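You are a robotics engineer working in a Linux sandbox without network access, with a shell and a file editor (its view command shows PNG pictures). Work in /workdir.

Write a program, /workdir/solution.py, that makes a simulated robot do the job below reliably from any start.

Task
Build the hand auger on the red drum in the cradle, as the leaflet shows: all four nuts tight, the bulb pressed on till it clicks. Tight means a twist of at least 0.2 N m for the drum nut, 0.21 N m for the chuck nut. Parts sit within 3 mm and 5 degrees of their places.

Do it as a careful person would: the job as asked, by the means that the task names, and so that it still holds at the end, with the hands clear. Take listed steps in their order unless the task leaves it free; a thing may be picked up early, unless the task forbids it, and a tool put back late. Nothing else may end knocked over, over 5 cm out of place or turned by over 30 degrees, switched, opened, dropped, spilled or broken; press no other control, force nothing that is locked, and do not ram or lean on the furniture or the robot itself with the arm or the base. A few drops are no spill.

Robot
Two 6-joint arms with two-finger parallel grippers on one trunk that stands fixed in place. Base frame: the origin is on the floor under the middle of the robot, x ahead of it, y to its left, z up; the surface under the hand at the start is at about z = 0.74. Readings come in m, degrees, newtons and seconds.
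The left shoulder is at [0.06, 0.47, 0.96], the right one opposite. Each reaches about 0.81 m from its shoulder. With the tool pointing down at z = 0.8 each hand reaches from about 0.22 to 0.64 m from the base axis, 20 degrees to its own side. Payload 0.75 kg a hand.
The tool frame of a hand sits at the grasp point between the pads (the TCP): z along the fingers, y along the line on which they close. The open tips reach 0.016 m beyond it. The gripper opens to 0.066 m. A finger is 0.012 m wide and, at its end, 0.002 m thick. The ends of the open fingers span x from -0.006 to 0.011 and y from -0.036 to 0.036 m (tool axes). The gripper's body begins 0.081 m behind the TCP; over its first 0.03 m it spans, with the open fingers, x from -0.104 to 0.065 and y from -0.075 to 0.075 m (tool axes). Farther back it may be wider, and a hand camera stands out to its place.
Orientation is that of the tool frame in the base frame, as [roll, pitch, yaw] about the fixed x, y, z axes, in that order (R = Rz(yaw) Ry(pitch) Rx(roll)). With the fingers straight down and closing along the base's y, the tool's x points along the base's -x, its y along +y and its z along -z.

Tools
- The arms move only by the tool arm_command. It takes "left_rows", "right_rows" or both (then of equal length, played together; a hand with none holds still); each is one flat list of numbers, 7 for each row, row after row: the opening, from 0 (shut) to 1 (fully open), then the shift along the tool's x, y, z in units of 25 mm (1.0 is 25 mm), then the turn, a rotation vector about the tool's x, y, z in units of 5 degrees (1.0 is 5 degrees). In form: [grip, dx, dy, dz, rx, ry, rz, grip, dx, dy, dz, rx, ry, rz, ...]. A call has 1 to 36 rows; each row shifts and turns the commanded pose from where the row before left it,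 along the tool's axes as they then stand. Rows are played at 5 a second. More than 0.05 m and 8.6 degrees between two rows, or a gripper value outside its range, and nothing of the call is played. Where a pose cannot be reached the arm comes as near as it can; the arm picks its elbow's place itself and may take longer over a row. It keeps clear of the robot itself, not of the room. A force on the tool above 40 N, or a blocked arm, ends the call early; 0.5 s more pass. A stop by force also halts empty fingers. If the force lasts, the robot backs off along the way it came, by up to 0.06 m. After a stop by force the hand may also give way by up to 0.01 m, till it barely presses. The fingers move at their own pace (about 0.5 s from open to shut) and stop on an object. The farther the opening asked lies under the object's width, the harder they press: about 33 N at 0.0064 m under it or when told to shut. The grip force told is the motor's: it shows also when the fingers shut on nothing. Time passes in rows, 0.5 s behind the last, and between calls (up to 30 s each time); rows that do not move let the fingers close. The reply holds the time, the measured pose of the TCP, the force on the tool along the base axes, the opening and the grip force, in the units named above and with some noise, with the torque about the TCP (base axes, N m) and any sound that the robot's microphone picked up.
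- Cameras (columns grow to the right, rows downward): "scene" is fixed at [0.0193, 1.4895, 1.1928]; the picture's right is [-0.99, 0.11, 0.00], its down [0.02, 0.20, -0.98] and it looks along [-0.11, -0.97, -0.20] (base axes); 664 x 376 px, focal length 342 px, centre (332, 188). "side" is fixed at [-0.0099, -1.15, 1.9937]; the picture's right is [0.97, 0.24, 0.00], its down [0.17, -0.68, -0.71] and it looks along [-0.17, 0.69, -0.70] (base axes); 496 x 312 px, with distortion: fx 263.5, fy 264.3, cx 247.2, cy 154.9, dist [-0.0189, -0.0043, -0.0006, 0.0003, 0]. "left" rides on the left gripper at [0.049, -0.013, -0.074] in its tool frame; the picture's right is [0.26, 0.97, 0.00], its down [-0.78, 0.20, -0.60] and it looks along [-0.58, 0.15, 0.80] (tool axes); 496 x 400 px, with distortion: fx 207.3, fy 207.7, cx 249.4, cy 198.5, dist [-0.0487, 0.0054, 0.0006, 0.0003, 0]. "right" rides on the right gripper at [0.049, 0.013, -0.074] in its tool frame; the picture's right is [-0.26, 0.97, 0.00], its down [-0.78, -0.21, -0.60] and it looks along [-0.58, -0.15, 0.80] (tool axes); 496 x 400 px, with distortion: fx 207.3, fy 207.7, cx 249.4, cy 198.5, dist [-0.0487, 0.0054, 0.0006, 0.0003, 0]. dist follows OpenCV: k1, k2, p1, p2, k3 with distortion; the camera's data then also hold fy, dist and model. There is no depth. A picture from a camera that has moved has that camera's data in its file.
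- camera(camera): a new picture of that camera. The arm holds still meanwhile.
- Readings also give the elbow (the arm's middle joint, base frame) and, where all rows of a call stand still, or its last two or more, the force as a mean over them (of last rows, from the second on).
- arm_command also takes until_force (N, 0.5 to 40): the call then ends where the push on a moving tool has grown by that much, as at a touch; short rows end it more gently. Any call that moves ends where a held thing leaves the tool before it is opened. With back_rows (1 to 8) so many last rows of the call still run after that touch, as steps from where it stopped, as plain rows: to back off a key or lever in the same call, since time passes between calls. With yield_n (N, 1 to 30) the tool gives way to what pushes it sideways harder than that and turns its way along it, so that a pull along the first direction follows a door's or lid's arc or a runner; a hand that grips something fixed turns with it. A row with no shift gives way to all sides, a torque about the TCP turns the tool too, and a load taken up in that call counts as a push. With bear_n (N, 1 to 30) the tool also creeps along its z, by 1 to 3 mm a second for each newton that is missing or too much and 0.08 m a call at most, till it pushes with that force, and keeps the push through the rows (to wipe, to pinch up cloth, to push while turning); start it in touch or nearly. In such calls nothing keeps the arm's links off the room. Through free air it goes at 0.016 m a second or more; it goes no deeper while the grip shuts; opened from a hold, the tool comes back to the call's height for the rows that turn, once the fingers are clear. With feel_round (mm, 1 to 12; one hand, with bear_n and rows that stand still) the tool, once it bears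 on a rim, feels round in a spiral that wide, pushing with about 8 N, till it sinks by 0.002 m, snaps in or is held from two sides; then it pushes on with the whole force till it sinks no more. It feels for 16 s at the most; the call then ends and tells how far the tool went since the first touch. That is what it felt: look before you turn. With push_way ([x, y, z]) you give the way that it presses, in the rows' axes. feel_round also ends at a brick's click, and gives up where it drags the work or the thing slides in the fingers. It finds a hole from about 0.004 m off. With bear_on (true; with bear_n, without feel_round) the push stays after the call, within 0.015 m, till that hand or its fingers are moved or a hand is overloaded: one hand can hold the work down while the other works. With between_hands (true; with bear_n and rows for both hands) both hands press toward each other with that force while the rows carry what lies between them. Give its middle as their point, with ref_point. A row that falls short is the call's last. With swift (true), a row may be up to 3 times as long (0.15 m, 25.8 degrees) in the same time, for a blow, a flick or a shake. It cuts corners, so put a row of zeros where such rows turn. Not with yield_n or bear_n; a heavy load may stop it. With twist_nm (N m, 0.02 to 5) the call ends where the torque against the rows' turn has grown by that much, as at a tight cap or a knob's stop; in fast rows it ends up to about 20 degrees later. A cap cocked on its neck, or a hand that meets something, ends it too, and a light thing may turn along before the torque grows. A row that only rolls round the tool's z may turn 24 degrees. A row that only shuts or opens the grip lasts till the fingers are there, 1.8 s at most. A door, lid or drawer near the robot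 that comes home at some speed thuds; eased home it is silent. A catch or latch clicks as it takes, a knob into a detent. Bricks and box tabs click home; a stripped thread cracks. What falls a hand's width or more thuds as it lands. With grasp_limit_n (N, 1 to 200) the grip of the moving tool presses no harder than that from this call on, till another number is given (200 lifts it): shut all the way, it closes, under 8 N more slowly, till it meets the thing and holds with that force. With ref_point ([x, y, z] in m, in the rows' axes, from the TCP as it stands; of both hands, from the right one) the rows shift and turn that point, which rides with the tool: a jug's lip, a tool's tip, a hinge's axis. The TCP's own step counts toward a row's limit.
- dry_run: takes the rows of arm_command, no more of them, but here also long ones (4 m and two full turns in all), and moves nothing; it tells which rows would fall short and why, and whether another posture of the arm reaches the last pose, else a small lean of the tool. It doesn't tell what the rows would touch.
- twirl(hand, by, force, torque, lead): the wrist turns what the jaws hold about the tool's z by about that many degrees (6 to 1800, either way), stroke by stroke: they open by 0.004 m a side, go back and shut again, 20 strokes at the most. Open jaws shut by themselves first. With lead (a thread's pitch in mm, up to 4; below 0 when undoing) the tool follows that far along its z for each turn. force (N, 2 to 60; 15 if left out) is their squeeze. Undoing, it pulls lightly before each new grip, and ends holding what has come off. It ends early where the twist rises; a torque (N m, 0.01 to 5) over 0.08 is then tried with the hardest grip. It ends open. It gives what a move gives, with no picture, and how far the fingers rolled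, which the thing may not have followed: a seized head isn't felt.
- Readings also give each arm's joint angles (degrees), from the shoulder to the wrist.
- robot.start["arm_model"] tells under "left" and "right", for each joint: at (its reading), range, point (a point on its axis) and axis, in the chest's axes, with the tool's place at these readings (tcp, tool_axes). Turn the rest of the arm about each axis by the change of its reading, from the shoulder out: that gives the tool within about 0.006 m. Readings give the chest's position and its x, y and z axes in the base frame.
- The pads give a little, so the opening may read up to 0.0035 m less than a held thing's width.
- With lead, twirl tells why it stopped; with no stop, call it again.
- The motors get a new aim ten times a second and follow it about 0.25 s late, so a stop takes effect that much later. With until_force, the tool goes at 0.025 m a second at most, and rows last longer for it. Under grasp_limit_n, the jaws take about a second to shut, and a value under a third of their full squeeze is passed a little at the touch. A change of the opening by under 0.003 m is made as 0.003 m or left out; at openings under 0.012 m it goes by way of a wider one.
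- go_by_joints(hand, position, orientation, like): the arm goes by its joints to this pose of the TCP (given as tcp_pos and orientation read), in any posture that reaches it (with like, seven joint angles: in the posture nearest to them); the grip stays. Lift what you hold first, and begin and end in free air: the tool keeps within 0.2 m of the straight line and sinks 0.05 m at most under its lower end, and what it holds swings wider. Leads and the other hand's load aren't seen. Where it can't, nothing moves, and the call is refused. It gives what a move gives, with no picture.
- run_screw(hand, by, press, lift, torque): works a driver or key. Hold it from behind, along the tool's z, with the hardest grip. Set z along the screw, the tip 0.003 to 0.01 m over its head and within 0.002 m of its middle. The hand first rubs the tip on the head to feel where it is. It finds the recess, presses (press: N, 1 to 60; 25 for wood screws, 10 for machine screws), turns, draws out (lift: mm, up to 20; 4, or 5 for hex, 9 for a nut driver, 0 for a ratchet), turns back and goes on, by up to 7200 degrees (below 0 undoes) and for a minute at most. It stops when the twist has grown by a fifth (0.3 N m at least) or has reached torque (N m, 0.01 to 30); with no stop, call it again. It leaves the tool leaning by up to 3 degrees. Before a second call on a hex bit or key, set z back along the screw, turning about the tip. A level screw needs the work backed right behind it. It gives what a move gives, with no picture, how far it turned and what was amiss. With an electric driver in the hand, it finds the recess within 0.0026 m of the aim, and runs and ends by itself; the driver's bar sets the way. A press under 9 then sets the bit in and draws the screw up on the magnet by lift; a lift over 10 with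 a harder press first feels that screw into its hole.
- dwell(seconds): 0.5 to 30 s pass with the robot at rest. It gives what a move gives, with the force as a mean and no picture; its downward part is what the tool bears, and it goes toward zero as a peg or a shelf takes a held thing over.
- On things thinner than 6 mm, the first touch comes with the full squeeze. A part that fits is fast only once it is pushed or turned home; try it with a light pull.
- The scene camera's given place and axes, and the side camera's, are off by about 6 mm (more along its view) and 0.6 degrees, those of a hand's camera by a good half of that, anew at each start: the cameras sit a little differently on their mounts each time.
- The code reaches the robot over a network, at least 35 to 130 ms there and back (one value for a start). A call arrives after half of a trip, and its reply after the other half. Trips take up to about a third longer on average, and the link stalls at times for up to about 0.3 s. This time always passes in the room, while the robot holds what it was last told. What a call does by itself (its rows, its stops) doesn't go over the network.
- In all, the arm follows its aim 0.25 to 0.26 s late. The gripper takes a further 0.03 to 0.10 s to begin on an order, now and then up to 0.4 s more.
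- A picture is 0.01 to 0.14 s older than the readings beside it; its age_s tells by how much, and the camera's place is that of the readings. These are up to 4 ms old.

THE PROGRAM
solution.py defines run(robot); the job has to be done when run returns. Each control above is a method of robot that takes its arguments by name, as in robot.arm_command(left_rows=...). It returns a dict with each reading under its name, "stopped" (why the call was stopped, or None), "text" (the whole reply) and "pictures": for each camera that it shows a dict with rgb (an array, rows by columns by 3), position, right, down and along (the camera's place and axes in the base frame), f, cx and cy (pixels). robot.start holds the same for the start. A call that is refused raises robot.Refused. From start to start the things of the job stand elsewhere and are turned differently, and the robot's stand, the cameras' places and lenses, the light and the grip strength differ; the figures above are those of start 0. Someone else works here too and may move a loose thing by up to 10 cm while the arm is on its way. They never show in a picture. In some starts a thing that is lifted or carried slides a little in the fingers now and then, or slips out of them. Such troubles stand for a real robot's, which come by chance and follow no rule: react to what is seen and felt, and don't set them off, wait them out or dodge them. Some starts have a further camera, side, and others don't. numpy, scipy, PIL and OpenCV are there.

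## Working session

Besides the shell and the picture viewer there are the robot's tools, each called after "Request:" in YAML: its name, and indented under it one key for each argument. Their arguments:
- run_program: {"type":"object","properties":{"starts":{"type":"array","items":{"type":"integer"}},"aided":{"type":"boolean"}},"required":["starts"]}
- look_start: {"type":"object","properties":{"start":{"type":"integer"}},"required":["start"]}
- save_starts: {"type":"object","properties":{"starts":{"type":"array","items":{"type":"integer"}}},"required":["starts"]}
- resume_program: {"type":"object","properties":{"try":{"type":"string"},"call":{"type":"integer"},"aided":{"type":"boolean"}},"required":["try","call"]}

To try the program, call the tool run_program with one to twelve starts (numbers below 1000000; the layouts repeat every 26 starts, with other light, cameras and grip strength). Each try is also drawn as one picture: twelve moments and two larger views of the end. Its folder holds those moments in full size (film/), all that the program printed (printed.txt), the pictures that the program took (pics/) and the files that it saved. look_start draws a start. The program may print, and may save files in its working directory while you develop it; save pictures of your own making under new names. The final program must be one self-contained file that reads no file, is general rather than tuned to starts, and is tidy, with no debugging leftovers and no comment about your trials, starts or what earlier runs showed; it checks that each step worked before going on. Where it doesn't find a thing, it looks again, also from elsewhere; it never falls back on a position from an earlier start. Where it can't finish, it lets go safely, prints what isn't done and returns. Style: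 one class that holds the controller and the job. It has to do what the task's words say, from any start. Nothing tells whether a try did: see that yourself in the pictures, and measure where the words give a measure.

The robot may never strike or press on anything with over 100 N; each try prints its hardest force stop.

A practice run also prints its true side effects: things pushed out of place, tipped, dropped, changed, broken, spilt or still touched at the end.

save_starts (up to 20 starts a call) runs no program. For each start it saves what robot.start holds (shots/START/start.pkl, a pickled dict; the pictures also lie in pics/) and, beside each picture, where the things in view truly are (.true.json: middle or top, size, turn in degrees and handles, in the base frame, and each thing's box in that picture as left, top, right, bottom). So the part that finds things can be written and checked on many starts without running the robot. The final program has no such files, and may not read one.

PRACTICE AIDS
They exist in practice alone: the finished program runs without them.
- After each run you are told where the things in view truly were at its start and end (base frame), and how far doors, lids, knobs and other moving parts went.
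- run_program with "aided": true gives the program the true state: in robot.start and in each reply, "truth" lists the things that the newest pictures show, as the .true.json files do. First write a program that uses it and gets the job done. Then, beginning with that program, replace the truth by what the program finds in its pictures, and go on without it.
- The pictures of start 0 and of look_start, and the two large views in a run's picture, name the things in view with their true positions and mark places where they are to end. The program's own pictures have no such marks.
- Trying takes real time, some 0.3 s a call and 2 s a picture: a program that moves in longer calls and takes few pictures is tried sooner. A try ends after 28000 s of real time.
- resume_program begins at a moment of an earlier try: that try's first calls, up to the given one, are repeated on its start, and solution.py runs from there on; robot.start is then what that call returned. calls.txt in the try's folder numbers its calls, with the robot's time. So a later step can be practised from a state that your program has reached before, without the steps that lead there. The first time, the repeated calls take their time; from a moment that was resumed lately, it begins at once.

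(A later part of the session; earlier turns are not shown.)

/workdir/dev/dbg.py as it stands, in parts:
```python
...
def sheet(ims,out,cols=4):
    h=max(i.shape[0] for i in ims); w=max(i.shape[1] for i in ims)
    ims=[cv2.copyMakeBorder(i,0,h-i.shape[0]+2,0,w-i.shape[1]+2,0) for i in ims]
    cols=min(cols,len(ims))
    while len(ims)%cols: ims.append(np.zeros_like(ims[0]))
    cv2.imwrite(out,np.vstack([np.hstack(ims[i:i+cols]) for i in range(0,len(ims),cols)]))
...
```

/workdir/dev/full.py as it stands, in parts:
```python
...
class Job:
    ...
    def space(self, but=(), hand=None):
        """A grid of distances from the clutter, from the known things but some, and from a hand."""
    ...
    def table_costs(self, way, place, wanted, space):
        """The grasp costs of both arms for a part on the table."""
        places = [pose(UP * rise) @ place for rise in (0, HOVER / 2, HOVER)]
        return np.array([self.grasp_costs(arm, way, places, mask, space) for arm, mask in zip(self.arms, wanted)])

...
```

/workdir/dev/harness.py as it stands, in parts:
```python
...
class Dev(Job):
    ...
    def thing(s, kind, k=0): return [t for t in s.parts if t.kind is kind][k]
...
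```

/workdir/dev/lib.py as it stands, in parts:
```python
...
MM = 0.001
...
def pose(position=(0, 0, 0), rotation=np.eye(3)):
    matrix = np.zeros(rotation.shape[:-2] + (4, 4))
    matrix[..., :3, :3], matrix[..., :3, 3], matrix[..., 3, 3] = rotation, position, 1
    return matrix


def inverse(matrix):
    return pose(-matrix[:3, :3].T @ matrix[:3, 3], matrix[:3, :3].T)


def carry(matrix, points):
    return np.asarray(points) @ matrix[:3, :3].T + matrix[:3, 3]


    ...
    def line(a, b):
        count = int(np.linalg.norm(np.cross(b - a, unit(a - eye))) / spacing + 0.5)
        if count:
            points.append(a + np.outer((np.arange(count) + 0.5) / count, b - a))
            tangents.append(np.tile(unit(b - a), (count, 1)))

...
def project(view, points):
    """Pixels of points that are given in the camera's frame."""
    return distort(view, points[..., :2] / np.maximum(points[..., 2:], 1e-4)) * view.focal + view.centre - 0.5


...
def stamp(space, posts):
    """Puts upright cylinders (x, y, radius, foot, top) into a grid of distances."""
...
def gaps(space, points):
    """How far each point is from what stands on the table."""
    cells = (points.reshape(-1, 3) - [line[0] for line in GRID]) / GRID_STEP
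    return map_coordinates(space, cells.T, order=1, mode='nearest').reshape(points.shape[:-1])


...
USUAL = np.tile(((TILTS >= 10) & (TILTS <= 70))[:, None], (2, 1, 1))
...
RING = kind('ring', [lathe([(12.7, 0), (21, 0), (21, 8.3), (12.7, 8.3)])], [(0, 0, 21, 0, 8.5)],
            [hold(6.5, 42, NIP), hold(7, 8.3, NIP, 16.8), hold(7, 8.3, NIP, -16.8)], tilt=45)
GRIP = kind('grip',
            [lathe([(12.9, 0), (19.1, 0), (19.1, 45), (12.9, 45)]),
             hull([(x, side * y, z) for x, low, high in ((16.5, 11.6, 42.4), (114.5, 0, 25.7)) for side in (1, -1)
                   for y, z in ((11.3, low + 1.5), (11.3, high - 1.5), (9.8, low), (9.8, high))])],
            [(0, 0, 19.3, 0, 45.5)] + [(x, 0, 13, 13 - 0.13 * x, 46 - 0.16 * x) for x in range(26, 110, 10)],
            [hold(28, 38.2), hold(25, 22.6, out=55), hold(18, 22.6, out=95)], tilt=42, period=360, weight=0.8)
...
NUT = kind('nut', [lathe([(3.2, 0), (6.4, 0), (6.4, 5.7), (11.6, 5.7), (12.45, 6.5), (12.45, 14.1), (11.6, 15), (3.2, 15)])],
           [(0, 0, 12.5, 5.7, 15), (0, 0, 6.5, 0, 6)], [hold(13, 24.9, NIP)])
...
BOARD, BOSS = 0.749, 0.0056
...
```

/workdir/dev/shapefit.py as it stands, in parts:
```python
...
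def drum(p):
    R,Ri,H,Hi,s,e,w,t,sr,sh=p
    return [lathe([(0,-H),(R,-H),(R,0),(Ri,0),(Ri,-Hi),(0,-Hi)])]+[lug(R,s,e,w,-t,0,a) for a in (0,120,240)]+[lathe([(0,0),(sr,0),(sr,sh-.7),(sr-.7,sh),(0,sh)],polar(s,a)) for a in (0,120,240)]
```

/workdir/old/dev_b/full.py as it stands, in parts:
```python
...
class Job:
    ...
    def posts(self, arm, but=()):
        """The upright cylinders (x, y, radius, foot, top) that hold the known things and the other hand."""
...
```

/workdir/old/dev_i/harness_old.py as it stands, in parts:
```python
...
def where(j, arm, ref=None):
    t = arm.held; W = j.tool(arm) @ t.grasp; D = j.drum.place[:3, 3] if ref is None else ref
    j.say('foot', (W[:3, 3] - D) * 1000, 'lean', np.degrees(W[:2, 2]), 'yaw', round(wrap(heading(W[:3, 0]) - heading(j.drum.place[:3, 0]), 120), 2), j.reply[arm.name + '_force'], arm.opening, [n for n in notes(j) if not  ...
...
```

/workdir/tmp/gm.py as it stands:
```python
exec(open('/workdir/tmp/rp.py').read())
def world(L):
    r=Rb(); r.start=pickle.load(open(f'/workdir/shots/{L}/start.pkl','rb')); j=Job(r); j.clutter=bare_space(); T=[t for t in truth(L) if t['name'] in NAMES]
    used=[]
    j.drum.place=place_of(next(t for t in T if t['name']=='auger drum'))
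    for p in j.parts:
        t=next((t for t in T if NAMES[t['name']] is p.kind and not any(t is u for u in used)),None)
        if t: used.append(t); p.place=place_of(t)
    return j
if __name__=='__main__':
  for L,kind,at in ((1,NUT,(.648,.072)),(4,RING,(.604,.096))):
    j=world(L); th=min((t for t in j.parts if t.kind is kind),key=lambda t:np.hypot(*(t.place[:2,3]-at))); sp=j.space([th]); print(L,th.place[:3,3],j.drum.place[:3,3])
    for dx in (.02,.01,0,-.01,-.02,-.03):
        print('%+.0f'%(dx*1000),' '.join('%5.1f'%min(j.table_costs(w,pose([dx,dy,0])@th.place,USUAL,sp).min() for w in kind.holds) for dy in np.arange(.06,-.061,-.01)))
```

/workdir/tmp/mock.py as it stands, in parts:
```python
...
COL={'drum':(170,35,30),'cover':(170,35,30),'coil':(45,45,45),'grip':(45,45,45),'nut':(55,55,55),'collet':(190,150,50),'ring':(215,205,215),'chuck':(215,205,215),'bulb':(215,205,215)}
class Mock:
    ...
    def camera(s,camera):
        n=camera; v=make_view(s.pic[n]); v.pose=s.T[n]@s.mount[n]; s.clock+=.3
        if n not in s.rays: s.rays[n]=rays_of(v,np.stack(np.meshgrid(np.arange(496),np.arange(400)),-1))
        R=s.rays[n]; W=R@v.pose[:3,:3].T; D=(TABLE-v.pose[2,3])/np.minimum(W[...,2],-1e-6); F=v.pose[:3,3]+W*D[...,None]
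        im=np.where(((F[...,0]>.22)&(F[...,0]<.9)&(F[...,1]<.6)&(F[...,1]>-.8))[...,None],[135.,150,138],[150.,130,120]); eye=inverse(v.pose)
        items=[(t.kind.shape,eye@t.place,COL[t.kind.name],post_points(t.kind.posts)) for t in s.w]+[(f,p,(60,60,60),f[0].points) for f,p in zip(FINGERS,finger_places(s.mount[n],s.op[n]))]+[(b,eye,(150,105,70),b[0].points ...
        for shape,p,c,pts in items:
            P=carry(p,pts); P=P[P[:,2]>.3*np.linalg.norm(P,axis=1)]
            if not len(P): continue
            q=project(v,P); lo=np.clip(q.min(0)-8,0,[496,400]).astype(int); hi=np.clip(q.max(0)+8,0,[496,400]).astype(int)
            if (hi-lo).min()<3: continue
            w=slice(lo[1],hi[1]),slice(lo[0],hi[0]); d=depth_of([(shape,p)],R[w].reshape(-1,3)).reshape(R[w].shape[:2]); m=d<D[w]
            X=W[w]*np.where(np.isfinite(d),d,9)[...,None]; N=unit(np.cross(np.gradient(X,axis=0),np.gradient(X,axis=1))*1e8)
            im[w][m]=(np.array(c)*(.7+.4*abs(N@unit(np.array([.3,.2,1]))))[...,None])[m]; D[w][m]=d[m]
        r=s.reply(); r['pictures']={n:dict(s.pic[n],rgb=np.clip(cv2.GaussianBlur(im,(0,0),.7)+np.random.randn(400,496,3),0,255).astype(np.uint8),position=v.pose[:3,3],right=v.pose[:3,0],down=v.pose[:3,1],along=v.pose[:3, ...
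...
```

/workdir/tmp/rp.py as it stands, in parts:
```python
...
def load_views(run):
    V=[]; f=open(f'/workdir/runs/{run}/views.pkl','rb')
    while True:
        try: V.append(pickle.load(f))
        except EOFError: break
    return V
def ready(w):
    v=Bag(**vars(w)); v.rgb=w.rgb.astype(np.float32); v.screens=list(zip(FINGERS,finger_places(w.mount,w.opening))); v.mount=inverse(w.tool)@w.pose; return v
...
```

```bash
cd /workdir; grep -n "locate\|find nut\|plan nut\|confirm\|TROUBLE\|=====" tmp/mock12/out.txt | cut -c1-250 | head -90; ls runs/053_start1; grep -n "find nut\|plan nut\|TROUBLE\|=====" runs/052_start90/out.txt | cut -c1-200 | head -40
```

```text
1:[0 0s 0 0] ===== 00prepare
3:[45 74s 40 36] locate 12 coil 0.93  | cover 0.93  | nut 0.88  | nut 0.88  | nut 0.81  | ring 0.83  | grip 0.93  | collet 0.98  | chuck 0.91  | bulb 0.97 
4:[76 144s 76 72] locate 12 coil 0.93  | cover 0.93  | nut 0.88  | nut 0.88  | nut 0.79  | ring 0.84  | grip 0.93  | collet 0.97  | chuck 0.91  | bulb 0.98 
6:[76 144s 76 72] ===== 01gather
8:[76 144s 79 75] ===== 02seat_coil coil
11:[83 160s 82 77]   confirm True [-0.   0.   0.1] [0.95] 
12:[85 162s 82 78]   confirm True [ 0.1 -0.  -0.1] [0.95 0.94] 
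20:[102 187s 83 79] ===== 03gather
22:[102 187s 86 82] ===== 04seat_cover cover
25:[109 208s 93 89]   confirm True [-0.2 -0.1  0.3] [0.91] 
26:[111 210s 94 89]   confirm True [0. 0. 0.] [0.91 0.93] 
40:[155 281s 100 96] ===== 05start_nut nut
41:[159 293s 101 98] find nut moved [-0. -0.  0.] 0.89 
42:[159 293s 102 98] plan nut [346. 125. 740.] left cost 1.73 hold 0 tilt 25 az -5 direct
43:[161 296s 102 99]   confirm True [-0.  0. -0.] [0.9] 
44:[163 298s 103 99]   confirm True [-0. -0.  0.] [0.9  0.89] 
55:[211 520s 107 104] ===== 06start_nut nut
56:[216 531s 109 105] find nut moved [-0.  0.  0.] 0.9 
57:[216 531s 109 106] plan nut [ 293. -230.  740.] right cost 3.18 hold 0 tilt 50 az 145 direct
58:[218 538s 110 106]   confirm True [ 0.1 -0.  -0.6] [0.88] 
59:[220 540s 110 106]   confirm True [-0.  0. -0.] [0.88 0.88] 
70:[271 779s 114 111] ===== 07start_nut nut
71:[276 793s 117 113] find nut moved [-1. -7.  8.] 0.75 up76 
72:[276 793s 119 115] plan nut [467. -32. 750.] right cost 5.73 hold 0 tilt 14 az 78 ('via', array([280. ,  40. , 752.5]), array([ 0.77, -0.64,  0.  ]))
73:[278 795s 119 115]   confirm True [ 0.2  0.1 -0.2] [0.86] up77 
74:[280 798s 119 116]   confirm True [-0.  -0.1  0.1] [0.86 0.85] up77 
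79:[299 841s 125 121] find nut moved [ 15. -13.  -3.] 0.78 up76 
80:[299 841s 125 121] plan nut [295.  27. 750.] left cost 1.81 hold 0 tilt -6 az 142 direct
81:[302 852s 126 121]   confirm True [-1.3  0.5  0.2] [0.33] up77 
82:[304 854s 126 122]   confirm True [-3.6  0.5 -4.8] [0.35 0.37] up74 
83:[313 874s 129 125] find nut moved [ 4. -2.  4.] 0.75 up76 
84:[313 874s 129 125] plan nut [295.  26. 749.] right cost 1.91 hold 0 tilt -6 az 139 direct
85:[316 884s 130 125]   confirm True [-0.5  2.1  0.7] [0.32] up77 
86:[318 886s 130 126]   confirm True [ 1.5 -1.4  2.6] [0.62 0.6 ] up86 
87:[327 905s 133 129] find nut moved [-1. -0. -2.] 0.73 up77 
88:[327 905s 133 129] plan nut [295.  27. 750.] right cost 1.97 hold 0 tilt -7 az 138 direct
89:[330 916s 133 129]   confirm True [-2.6  1.7 -0.6] [0.32] up77 
90:[332 918s 134 130]   confirm True [-0.2  0.7 -3.4] [0.31 0.44] up77 
91:[341 938s 137 133] find nut moved [ 3. -3.  4.] 0.77 up78 
92:[341 938s 137 133] plan nut [295.  26. 750.] right cost 2.07 hold 0 tilt -8 az 137 direct
93:[344 948s 138 133]   confirm True [0.2 2.1 0.6] [0.32] up79 
94:[346 950s 138 134]   confirm True [ 1.  -1.5  2.4] [0.63 0.58] up88 
95:[355 970s 141 137] find nut moved [-1.  0. -3.] 0.72 up77 
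96:[355 970s 142 137] plan nut [294.  27. 750.] right cost 1.99 hold 0 tilt -7 az 138 direct
97:[358 980s 142 137]   confirm True [-2.4  1.5 -0.5] [0.35] up77 
98:[360 982s 142 138]   confirm True [ 0.4  0.7 -0.3] [0.28 0.32] up76 
99:[369 1003s 146 141] find nut moved [ 2. -2.  0.] 0.76 up77 
100:[369 1003s 146 141] plan nut [295.  27. 750.] right cost 1.94 hold 0 tilt -7 az 139 direct
101:[372 1013s 147 141]   confirm True [0.9 0.4 1.6] [0.35] up79 
102:[374 1015s 147 142]   confirm True [ 0.2 -0.3  1.3] [0.63 0.61] up87 
103:[378 1021s 147 142] TROUBLE the nut could not be picked up ['start_nut', 'present', 'fetch']
105:[385 1037s 151 145] find nut moved [-2. -0. -2.] 0.74 up78 
106:[385 1037s 151 145] plan nut [294.  26. 750.] left cost 1.91 hold 0 tilt -8 az 133 direct
107:[388 1047s 151 146]   confirm False [-1.9  1.6 -0.3] [0.34] up78 
108:[393 1060s 156 149] find nut moved [ 0.  0. -0.] 0.74 up79 
109:[393 1060s 157 150] plan nut [294.  26. 750.] right cost 2.04 hold 0 tilt -9 az 137 direct
110:[396 1071s 157 150]   confirm True [1.  0.8 1.6] [0.49] up83 
111:[398 1073s 158 150]   confirm True [ 0.3 -0.2  0.9] [0.61 0.58] up90 
112:[407 1093s 163 154] find nut moved [-1. -0. -3.] 0.74 up77 
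113:[407 1093s 163 154] plan nut [295.  27. 750.] right cost 1.96 hold 0 tilt -7 az 138 direct
114:[410 1103s 164 155]   confirm True [-2.6  1.6 -0.6] [0.36] up77 
115:[412 1105s 164 155]   confirm True [-0.3  1.  -4.1] [0.28 0.5 ] up77 
116:[421 1126s 169 159] find nut moved [ 3. -3.  5.] 0.74 up78 
117:[421 1126s 170 159] plan nut [295.  26. 750.] right cost 2.07 hold 0 tilt -8 az 138 direct
118:[424 1136s 170 159]   confirm True [0.3 1.  0.8] [0.44] up81 
119:[426 1139s 171 159]   confirm True [-3.6  1.  -3.7] [0.4  0.34] up79 
120:[435 1159s 175 163] find nut moved [ 2. -2.  3.] 0.76 up80 
121:[435 1159s 176 163] plan nut [294.  26. 750.] left cost 2.25 hold 0 tilt -10 az 133 direct
122:[438 1168s 176 163]   confirm True [ 1.7  0.3 -0.2] [0.38] up80 
123:[440 1170s 176 164]   confirm True [0.2 0.2 2.5] [0.63 0.6 ] up88 
124:[448 1187s 179 167] find nut moved [-2. -0. -2.] 0.73 up78 
125:[448 1187s 180 167] plan nut [294.  26. 750.] left cost 1.97 hold 0 tilt -8 az 134 direct
126:[451 1197s 180 167]   confirm True [-1.8  1.4 -0.5] [0.32] up78 
127:[453 1199s 181 168]   confirm True [-0.9 -0.1 -3.1] [0.36 0.42] up78 
128:[462 1219s 184 171] find nut moved [ 3. -2.  4.] 0.76 up80 
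129:[462 1219s 184 171] plan nut [294.  26. 750.] right cost 2.19 hold 0 tilt -10 az 135 direct
130:[465 1229s 184 171]   confirm True [1.6 0.8 0. ] [0.46] up78 
131:[467 1231s 185 172]   confirm True [ 0.1 -0.1  2.1] [0.67 0.58] up87 
132:[471 1237s 185 172] TROUBLE the nut could not be picked up ['start_nut', 'present', 'fetch']
134:[478 1253s 189 175] find nut moved [-1. -0. -2.] 0.73 up77 
135:[478 1253s 189 176] plan nut [294.  27. 750.] right cost 1.99 hold 0 tilt -7 az 138 direct
136:[481 1263s 189 176]   confirm False [-1.7  1.2 -0. ] [0.28] up77 
137:[486 1277s 193 179] find nut moved [ 0. -0. -0.] 0.74 up77 
138:[486 1277s 193 180] plan nut [295.  27. 750.] left cost 1.96 hold 0 tilt -7 az 139 direct
139:[489 1288s 193 180]   confirm True [-0.6  0.8  0.5] [0.34] up78 
140:[491 1290s 194 180]   confirm True [-2.7  1.7 -5.7] [0.28 0.36] up76 
141:[500 1310s 198 184] find nut moved [ 4. -3.  5.] 0.76 up78 
142:[500 1310s 198 185] plan nut [295.  26. 749.] left cost 1.86 hold 0 tilt -8 az 139 direct
143:[503 1320s 199 185]   confirm True [0.1 1.  1. ] [0.45] up80 
144:[505 1322s 199 186]   confirm True [-3.6  1.4 -5.4] [0.25 0.28] up79 
pics
1:[0 0s 0 0] ===== 00prepare
6:[96 213s 777 114] ===== 01gather
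8:[96 213s 798 119] ===== 02seat_coil coil
22:[130 304s 920 131] ===== 03gather
24:[130 304s 938 136] ===== 04seat_cover cover
42:[186 418s 1121 154] ===== 05start_nut nut
43:[191 428s 1131 155] find nut moved [-1.  1. -1.] 0.96 e[4. 4. 1.]
44:[191 428s 1132 156] plan nut [ 297. -226.  741.] left cost 3.49 hold 0 tilt 50 az -80 direct
57:[245 643s 1514 159] ===== 06start_nut nut
58:[250 660s 1529 162] find nut moved [-1.  0.  2.] 0.82 e[1. 2. 1.]
59:[250 660s 1530 163] plan nut [347. 128. 741.] left cost 0.73 hold 0 tilt 20 az -5 direct
72:[309 894s 1922 166] ===== 07start_nut nut
73:[314 908s 1936 168] find nut moved [1. 6. 6.] 0.54 up47 e[2. 6. 1.] tilt77
74:[314 908s 1936 168] plan nut [472. -14. 748.] right cost 0.46 hold 0 tilt -12 az -111 direct
90:[357 994s 2100 189] TROUBLE the nut does not sit in its place ['start_nut', 'let_be']
95:[437 1148s 2367 317] TROUBLE the nut is not to be seen ['start_nut', 'present', 'fetch', 'find', 'find']
100:[517 1318s 2575 408] TROUBLE the nut is not to be seen ['start_nut', 'present', 'fetch', 'find', 'find']
```

```bash
cd /workdir; python - <<'E'
s=open('tmp/mock.py').read()
s=s.replace("            im[w][m]=(np.array(c)*(.7","            c=np.where((carry(inverse(p),R[w]*np.where(np.isfinite(d),d,9)[...,None])[...,2:]<BOSS)&(shape is NUT.shape),COL['collet'],c)\n            im[w][m]=(np.array(c)*(.7")
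open('tmp/mock.py','w').write(s)
E
(python tmp/mock.py 12 > tmp/mock12.log 2>&1 &); cat tmp/rp.py | head -40; python - <<'E'
exec(open('/workdir/tmp/rp.py').read())
V=load_views('052_start95')
from dbg import sheet
vs=[v for v in V if v.tag.startswith('00')][-10:-1]
sheet([v.rgb.astype(np.uint8) for v in vs],'/workdir/tmp/v.png',3)
E
```

```text
import sys; sys.path[:0]=['/workdir/tmp','/workdir/dev']
exec(open('/workdir/dev/full.py').read()+open('/workdir/dev/harness.py').read())
from dbg import overlay, sheet
from tt import *
def load_views(run):
    V=[]; f=open(f'/workdir/runs/{run}/views.pkl','rb')
    while True:
        try: V.append(pickle.load(f))
        except EOFError: break
    return V
def ready(w):
    v=Bag(**vars(w)); v.rgb=w.rgb.astype(np.float32); v.screens=list(zip(FINGERS,finger_places(w.mount,w.opening))); v.mount=inverse(w.tool)@w.pose; return v
class Rb:
    Refused=Exception
def replay(run,state,C=None):
    r=Rb(); r.start=pickle.load(open(f'/workdir/shots/{int(run.split("start")[1])%26}/start.pkl','rb'))
    j=(C or Dev).resume(r,f'/workdir/runs/{run}/state_{state}.pkl'); j.V={v.n:v for v in load_views(run)}; j.queue=[]
    def look(arm):
        w=j.V[j.queue.pop(0)]; assert w.arm==arm.name; v=Bag(**vars(w)); v.rgb=w.rgb.astype(np.float32); v.arm=arm; arm.q=v.q; arm.opening=v.opening
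        v.pose=j.eye(arm); v.mount=inverse(j.tool(arm))@v.pose; v.screens=list(zip(FINGERS,finger_places(arm.mount,arm.opening))); j.robot.truth=w.truth; return v
    j.look=look; return j
def arm_of(j,n): return next(a for a in j.arms if a.name==j.V[n].arm)
LAST={}
_fit=fit
def fit(layout,*a,**k):
    r=_fit(layout,*a,**k); r.items=layout(r.x); return r
def show(items,scale=480,label=None,margin=15):
    out=[]
    for v in {id(i[0]):i[0] for i in items}.values():
        out.append(overlay(v,[contour(*i) for i in items if i[0] is v],scale,margin,label=label))
    return out
def believed(w,scale=1.0):
    v=ready(w); it=[]
    for n,p in w.things:
        if not (w.held and n==w.held[0] and n!='nut'): it.append((KINDS[n].shape,inverse(v.pose)@p))
    if w.held: it.append((KINDS[w.held[0]].shape,inverse(v.mount)@w.held[1]))
    return overlay(v,[contour(v,s,p,v.screens+[o for o in it if o[1] is not p]) for s,p in it],scale,label=f'{w.n} {w.tag}')
def gauged(i):
    run=rundir(i).split('/')[-1]; d=pickle.load(open(rundir(i)+'/state_gauged.pkl','rb'))[1]; V=load_views(run)
    j=Job.__new__(Job)
```

View /workdir/tmp/v.png

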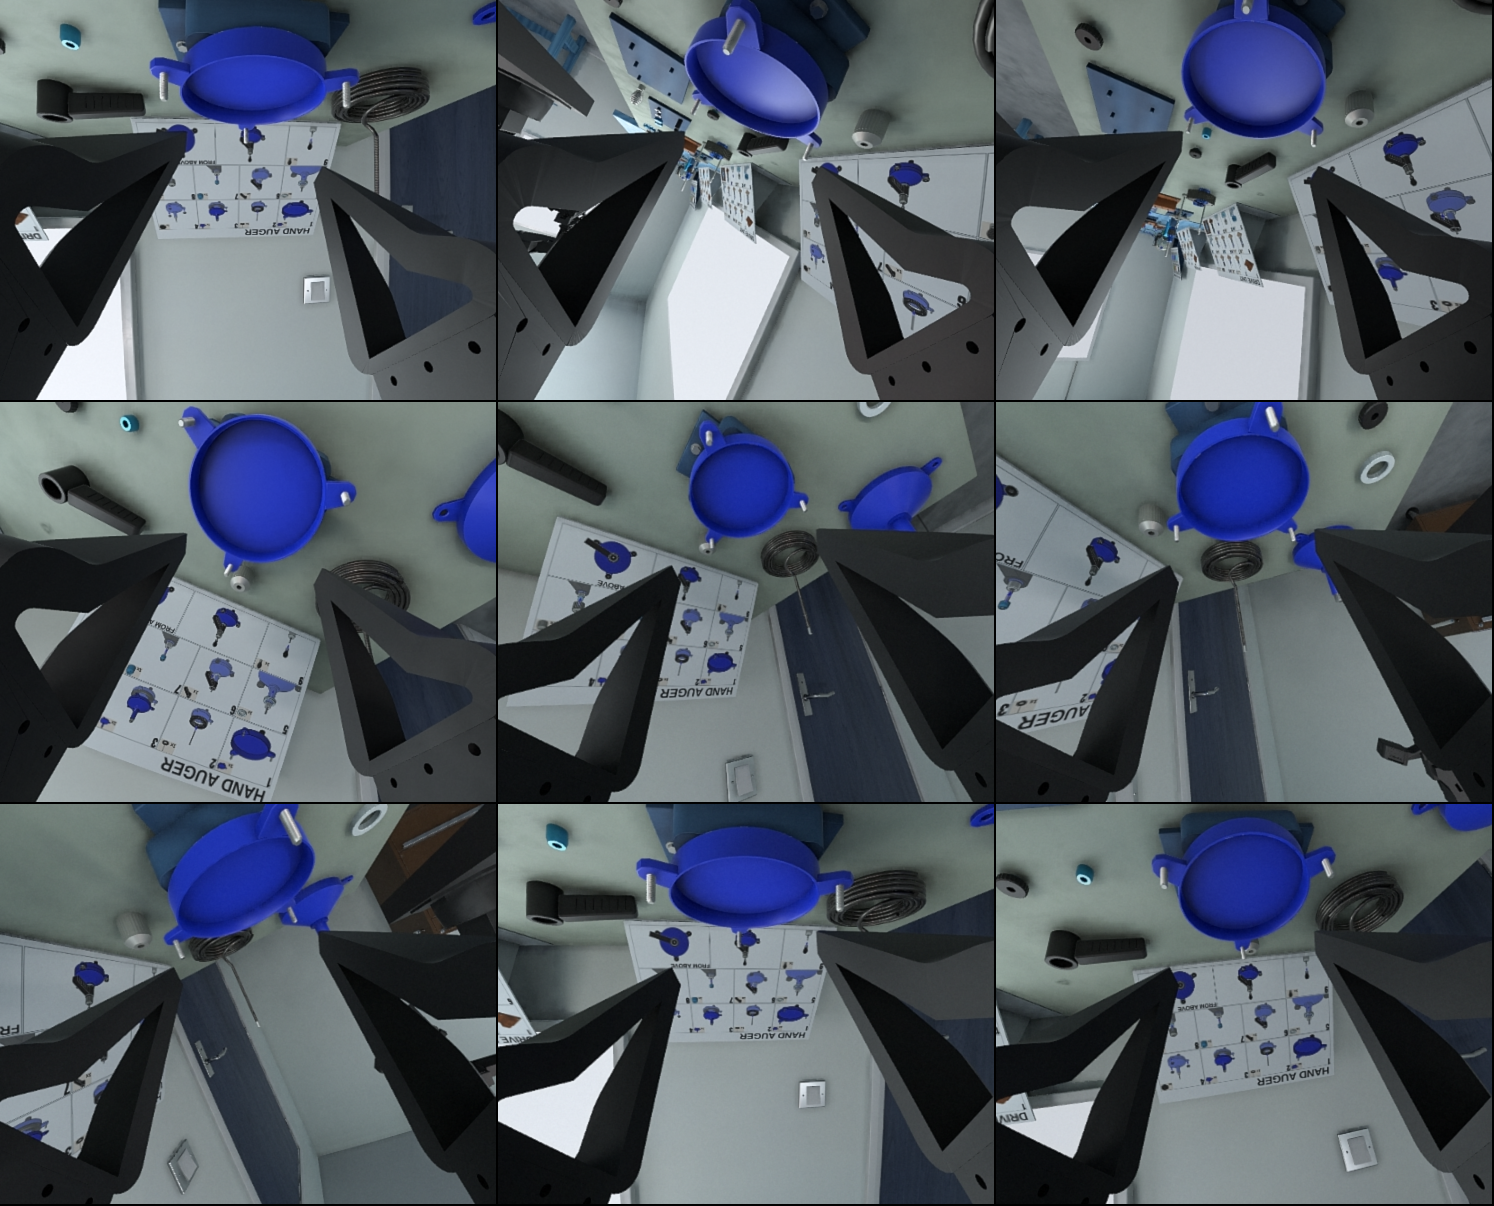

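```bash
cd /workdir; python - <<'E'
exec(open('/workdir/tmp/rp.py').read())
from dbg import sheet
ims=[]
for run in ('043_start1','043_start4'):
    V=load_views(run)
    vs=[v for v in V if v.tag.startswith('00') or True][6:18]
    j=None
    # top-down mosaics at table level
    out=np.zeros((400,400,3)); best=np.full((400,400),9.)
    X,Y=np.meshgrid(np.linspace(.9,.4,400),np.linspace(.38,-.12,400),indexing='ij'); P=np.dstack([X,Y,0*X+.74])
    for k in (1,7):
        v=ready(vs[k]); p=project(v,carry(inverse(v.pose),P)); ims.append(cv2.remap(vs[k].rgb,p.astype(np.float32),None,cv2.INTER_LINEAR)[...,::-1].copy())
        for x in (.5,.6,.7,.8): cv2.line(ims[-1],(0,int((.9-x)*800)),(400,int((.9-x)*800)),(0,255,255),1)
        for y in (-.1,0,.1,.2,.3): cv2.line(ims[-1],(int((.38-y)*800),0),(int((.38-y)*800),400),(0,255,255),1)
sheet(ims,'/workdir/tmp/v.png',4)
E
```

```text
(no output)
```

View /workdir/tmp/v.png

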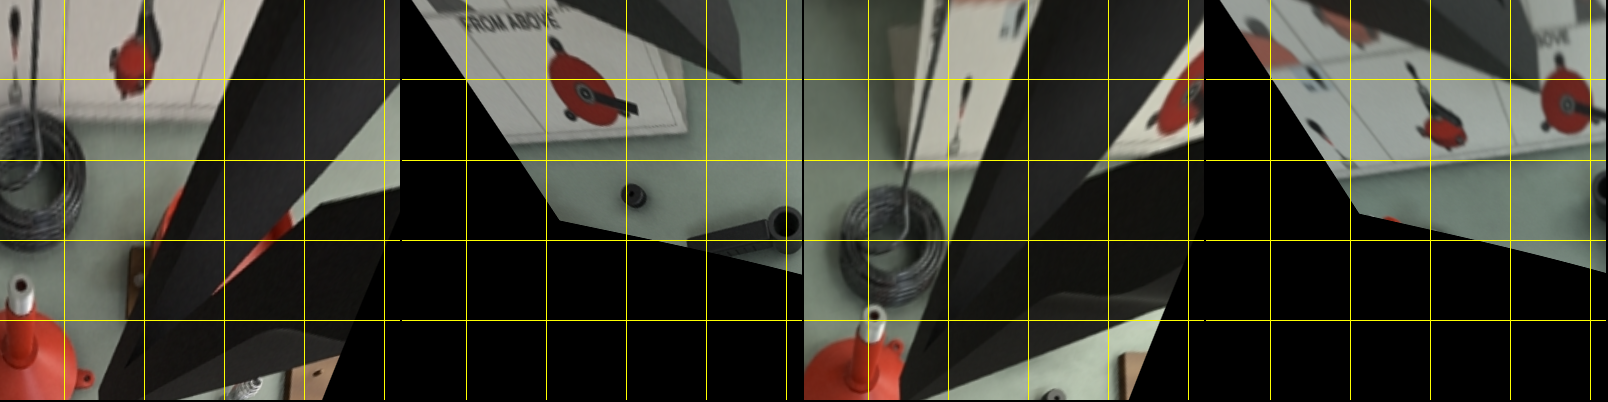

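```bash
cd /workdir; cat > tmp/rk.py <<'E'
exec(open('/workdir/tmp/gm.py').read().split("if __name__")[0])
for L,kind,at,wall in ((4,RING,(.604,.096),.695),(1,NUT,(.648,.072),.725)):
    j=world(L); th=min((t for t in j.parts if t.kind is kind),key=lambda t:np.hypot(*(t.place[:2,3]-at))); rake=j.thing(GRIP) if hasattr(j,'thing') else next(t for t in j.parts if t.kind is GRIP)
    j.clutter=stamp(j.clutter,[(wall+.02,y,.02,0,1.) for y in np.arange(.03 if L==1 else -.15,.42 if L==1 else .22,.01)])
    sp=j.space([th,rake]); print(L,th.place[:3,3],j.drum.place[:3,3])
    # grippable map
    print('     '+' '.join('%5d'%dy for dy in range(140,-141,-20)))
    for dx in range(60,-81,-20):
        print('%+4d '%dx+' '.join('%5.1f'%(min(j.table_costs(w,pose([dx*MM,dy*MM,0])@th.place,USUAL,sp).min() for w in kind.holds) if gaps(sp,th.place[:3,3]+[dx*MM,dy*MM,.004])>kind.posts[0,2]-.004 else -1) for dy in range(140,-141,-20)),flush=True)
E
python tmp/rk.py; cat tmp/mock12.log
```

```text
4 [0.604 0.096 0.74 ] [0.526 0.1   0.803]
       140   120   100    80    60    40    20     0   -20   -40   -60   -80  -100  -120  -140
 +60   inf   inf   inf   inf   inf   inf   inf   inf   inf   inf   inf   inf   inf   inf   inf
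 +40  -1.0  -1.0   inf   1.7   2.5   inf   inf   inf   inf   inf   inf   inf   inf   2.1   0.7
 +20  -1.0  -1.0  -1.0   inf   inf   inf   inf   inf   inf   inf   inf   inf   1.9   0.5   0.4
  +0  -1.0  -1.0  -1.0   inf   1.8   inf   inf   inf   inf   inf   inf   2.1   0.4   0.4   0.2
 -20  -1.0  -1.0  -1.0  -1.0  -1.0  -1.0  -1.0  -1.0  -1.0  -1.0  -1.0   0.6   0.3   0.2   0.2
 -40  -1.0  -1.0  -1.0  -1.0  -1.0  -1.0  -1.0  -1.0  -1.0  -1.0  -1.0  -1.0   0.2   0.2   0.2
 -60  -1.0  -1.0  -1.0  -1.0  -1.0  -1.0  -1.0  -1.0  -1.0  -1.0  -1.0  -1.0   0.3   0.2   0.2
 -80  -1.0  -1.0  -1.0  -1.0  -1.0  -1.0  -1.0  -1.0  -1.0  -1.0  -1.0  -1.0   0.2   0.2   0.1
1 [0.648 0.072 0.74 ] [0.526 0.15  0.803]
       140   120   100    80    60    40    20     0   -20   -40   -60   -80  -100  -120  -140
 +60   3.6   inf   inf   inf   inf   inf   inf   inf   inf   inf   inf   inf   inf   inf   inf
 +40   1.5   1.4   inf   inf   inf   inf   inf   inf   inf   inf   inf   inf   inf   inf   inf
 +20   0.6   0.6   1.5   inf   inf   inf   inf   inf   inf   inf   inf   inf   inf   3.1   0.8
  +0   0.2   0.6   1.4   inf   inf   inf   inf   inf   inf   inf   inf   inf   1.4   0.6   0.2
 -20   0.6   1.7   inf   inf   inf   inf   inf   inf   inf   inf   inf   1.2   0.4   0.2   0.0
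 -40   1.6   inf   inf   inf   inf   inf   inf   inf   inf   inf   1.1   0.2   0.2   0.0   0.0
 -60   1.9  -1.0  -1.0  -1.0  -1.0  -1.0   inf   inf   inf   0.8   0.2   0.2   0.0   0.0   0.0
 -80  -1.0  -1.0  -1.0  -1.0  -1.0  -1.0  -1.0  -1.0   0.9   0.2   0.1   0.0   0.0   0.0   0.0
```

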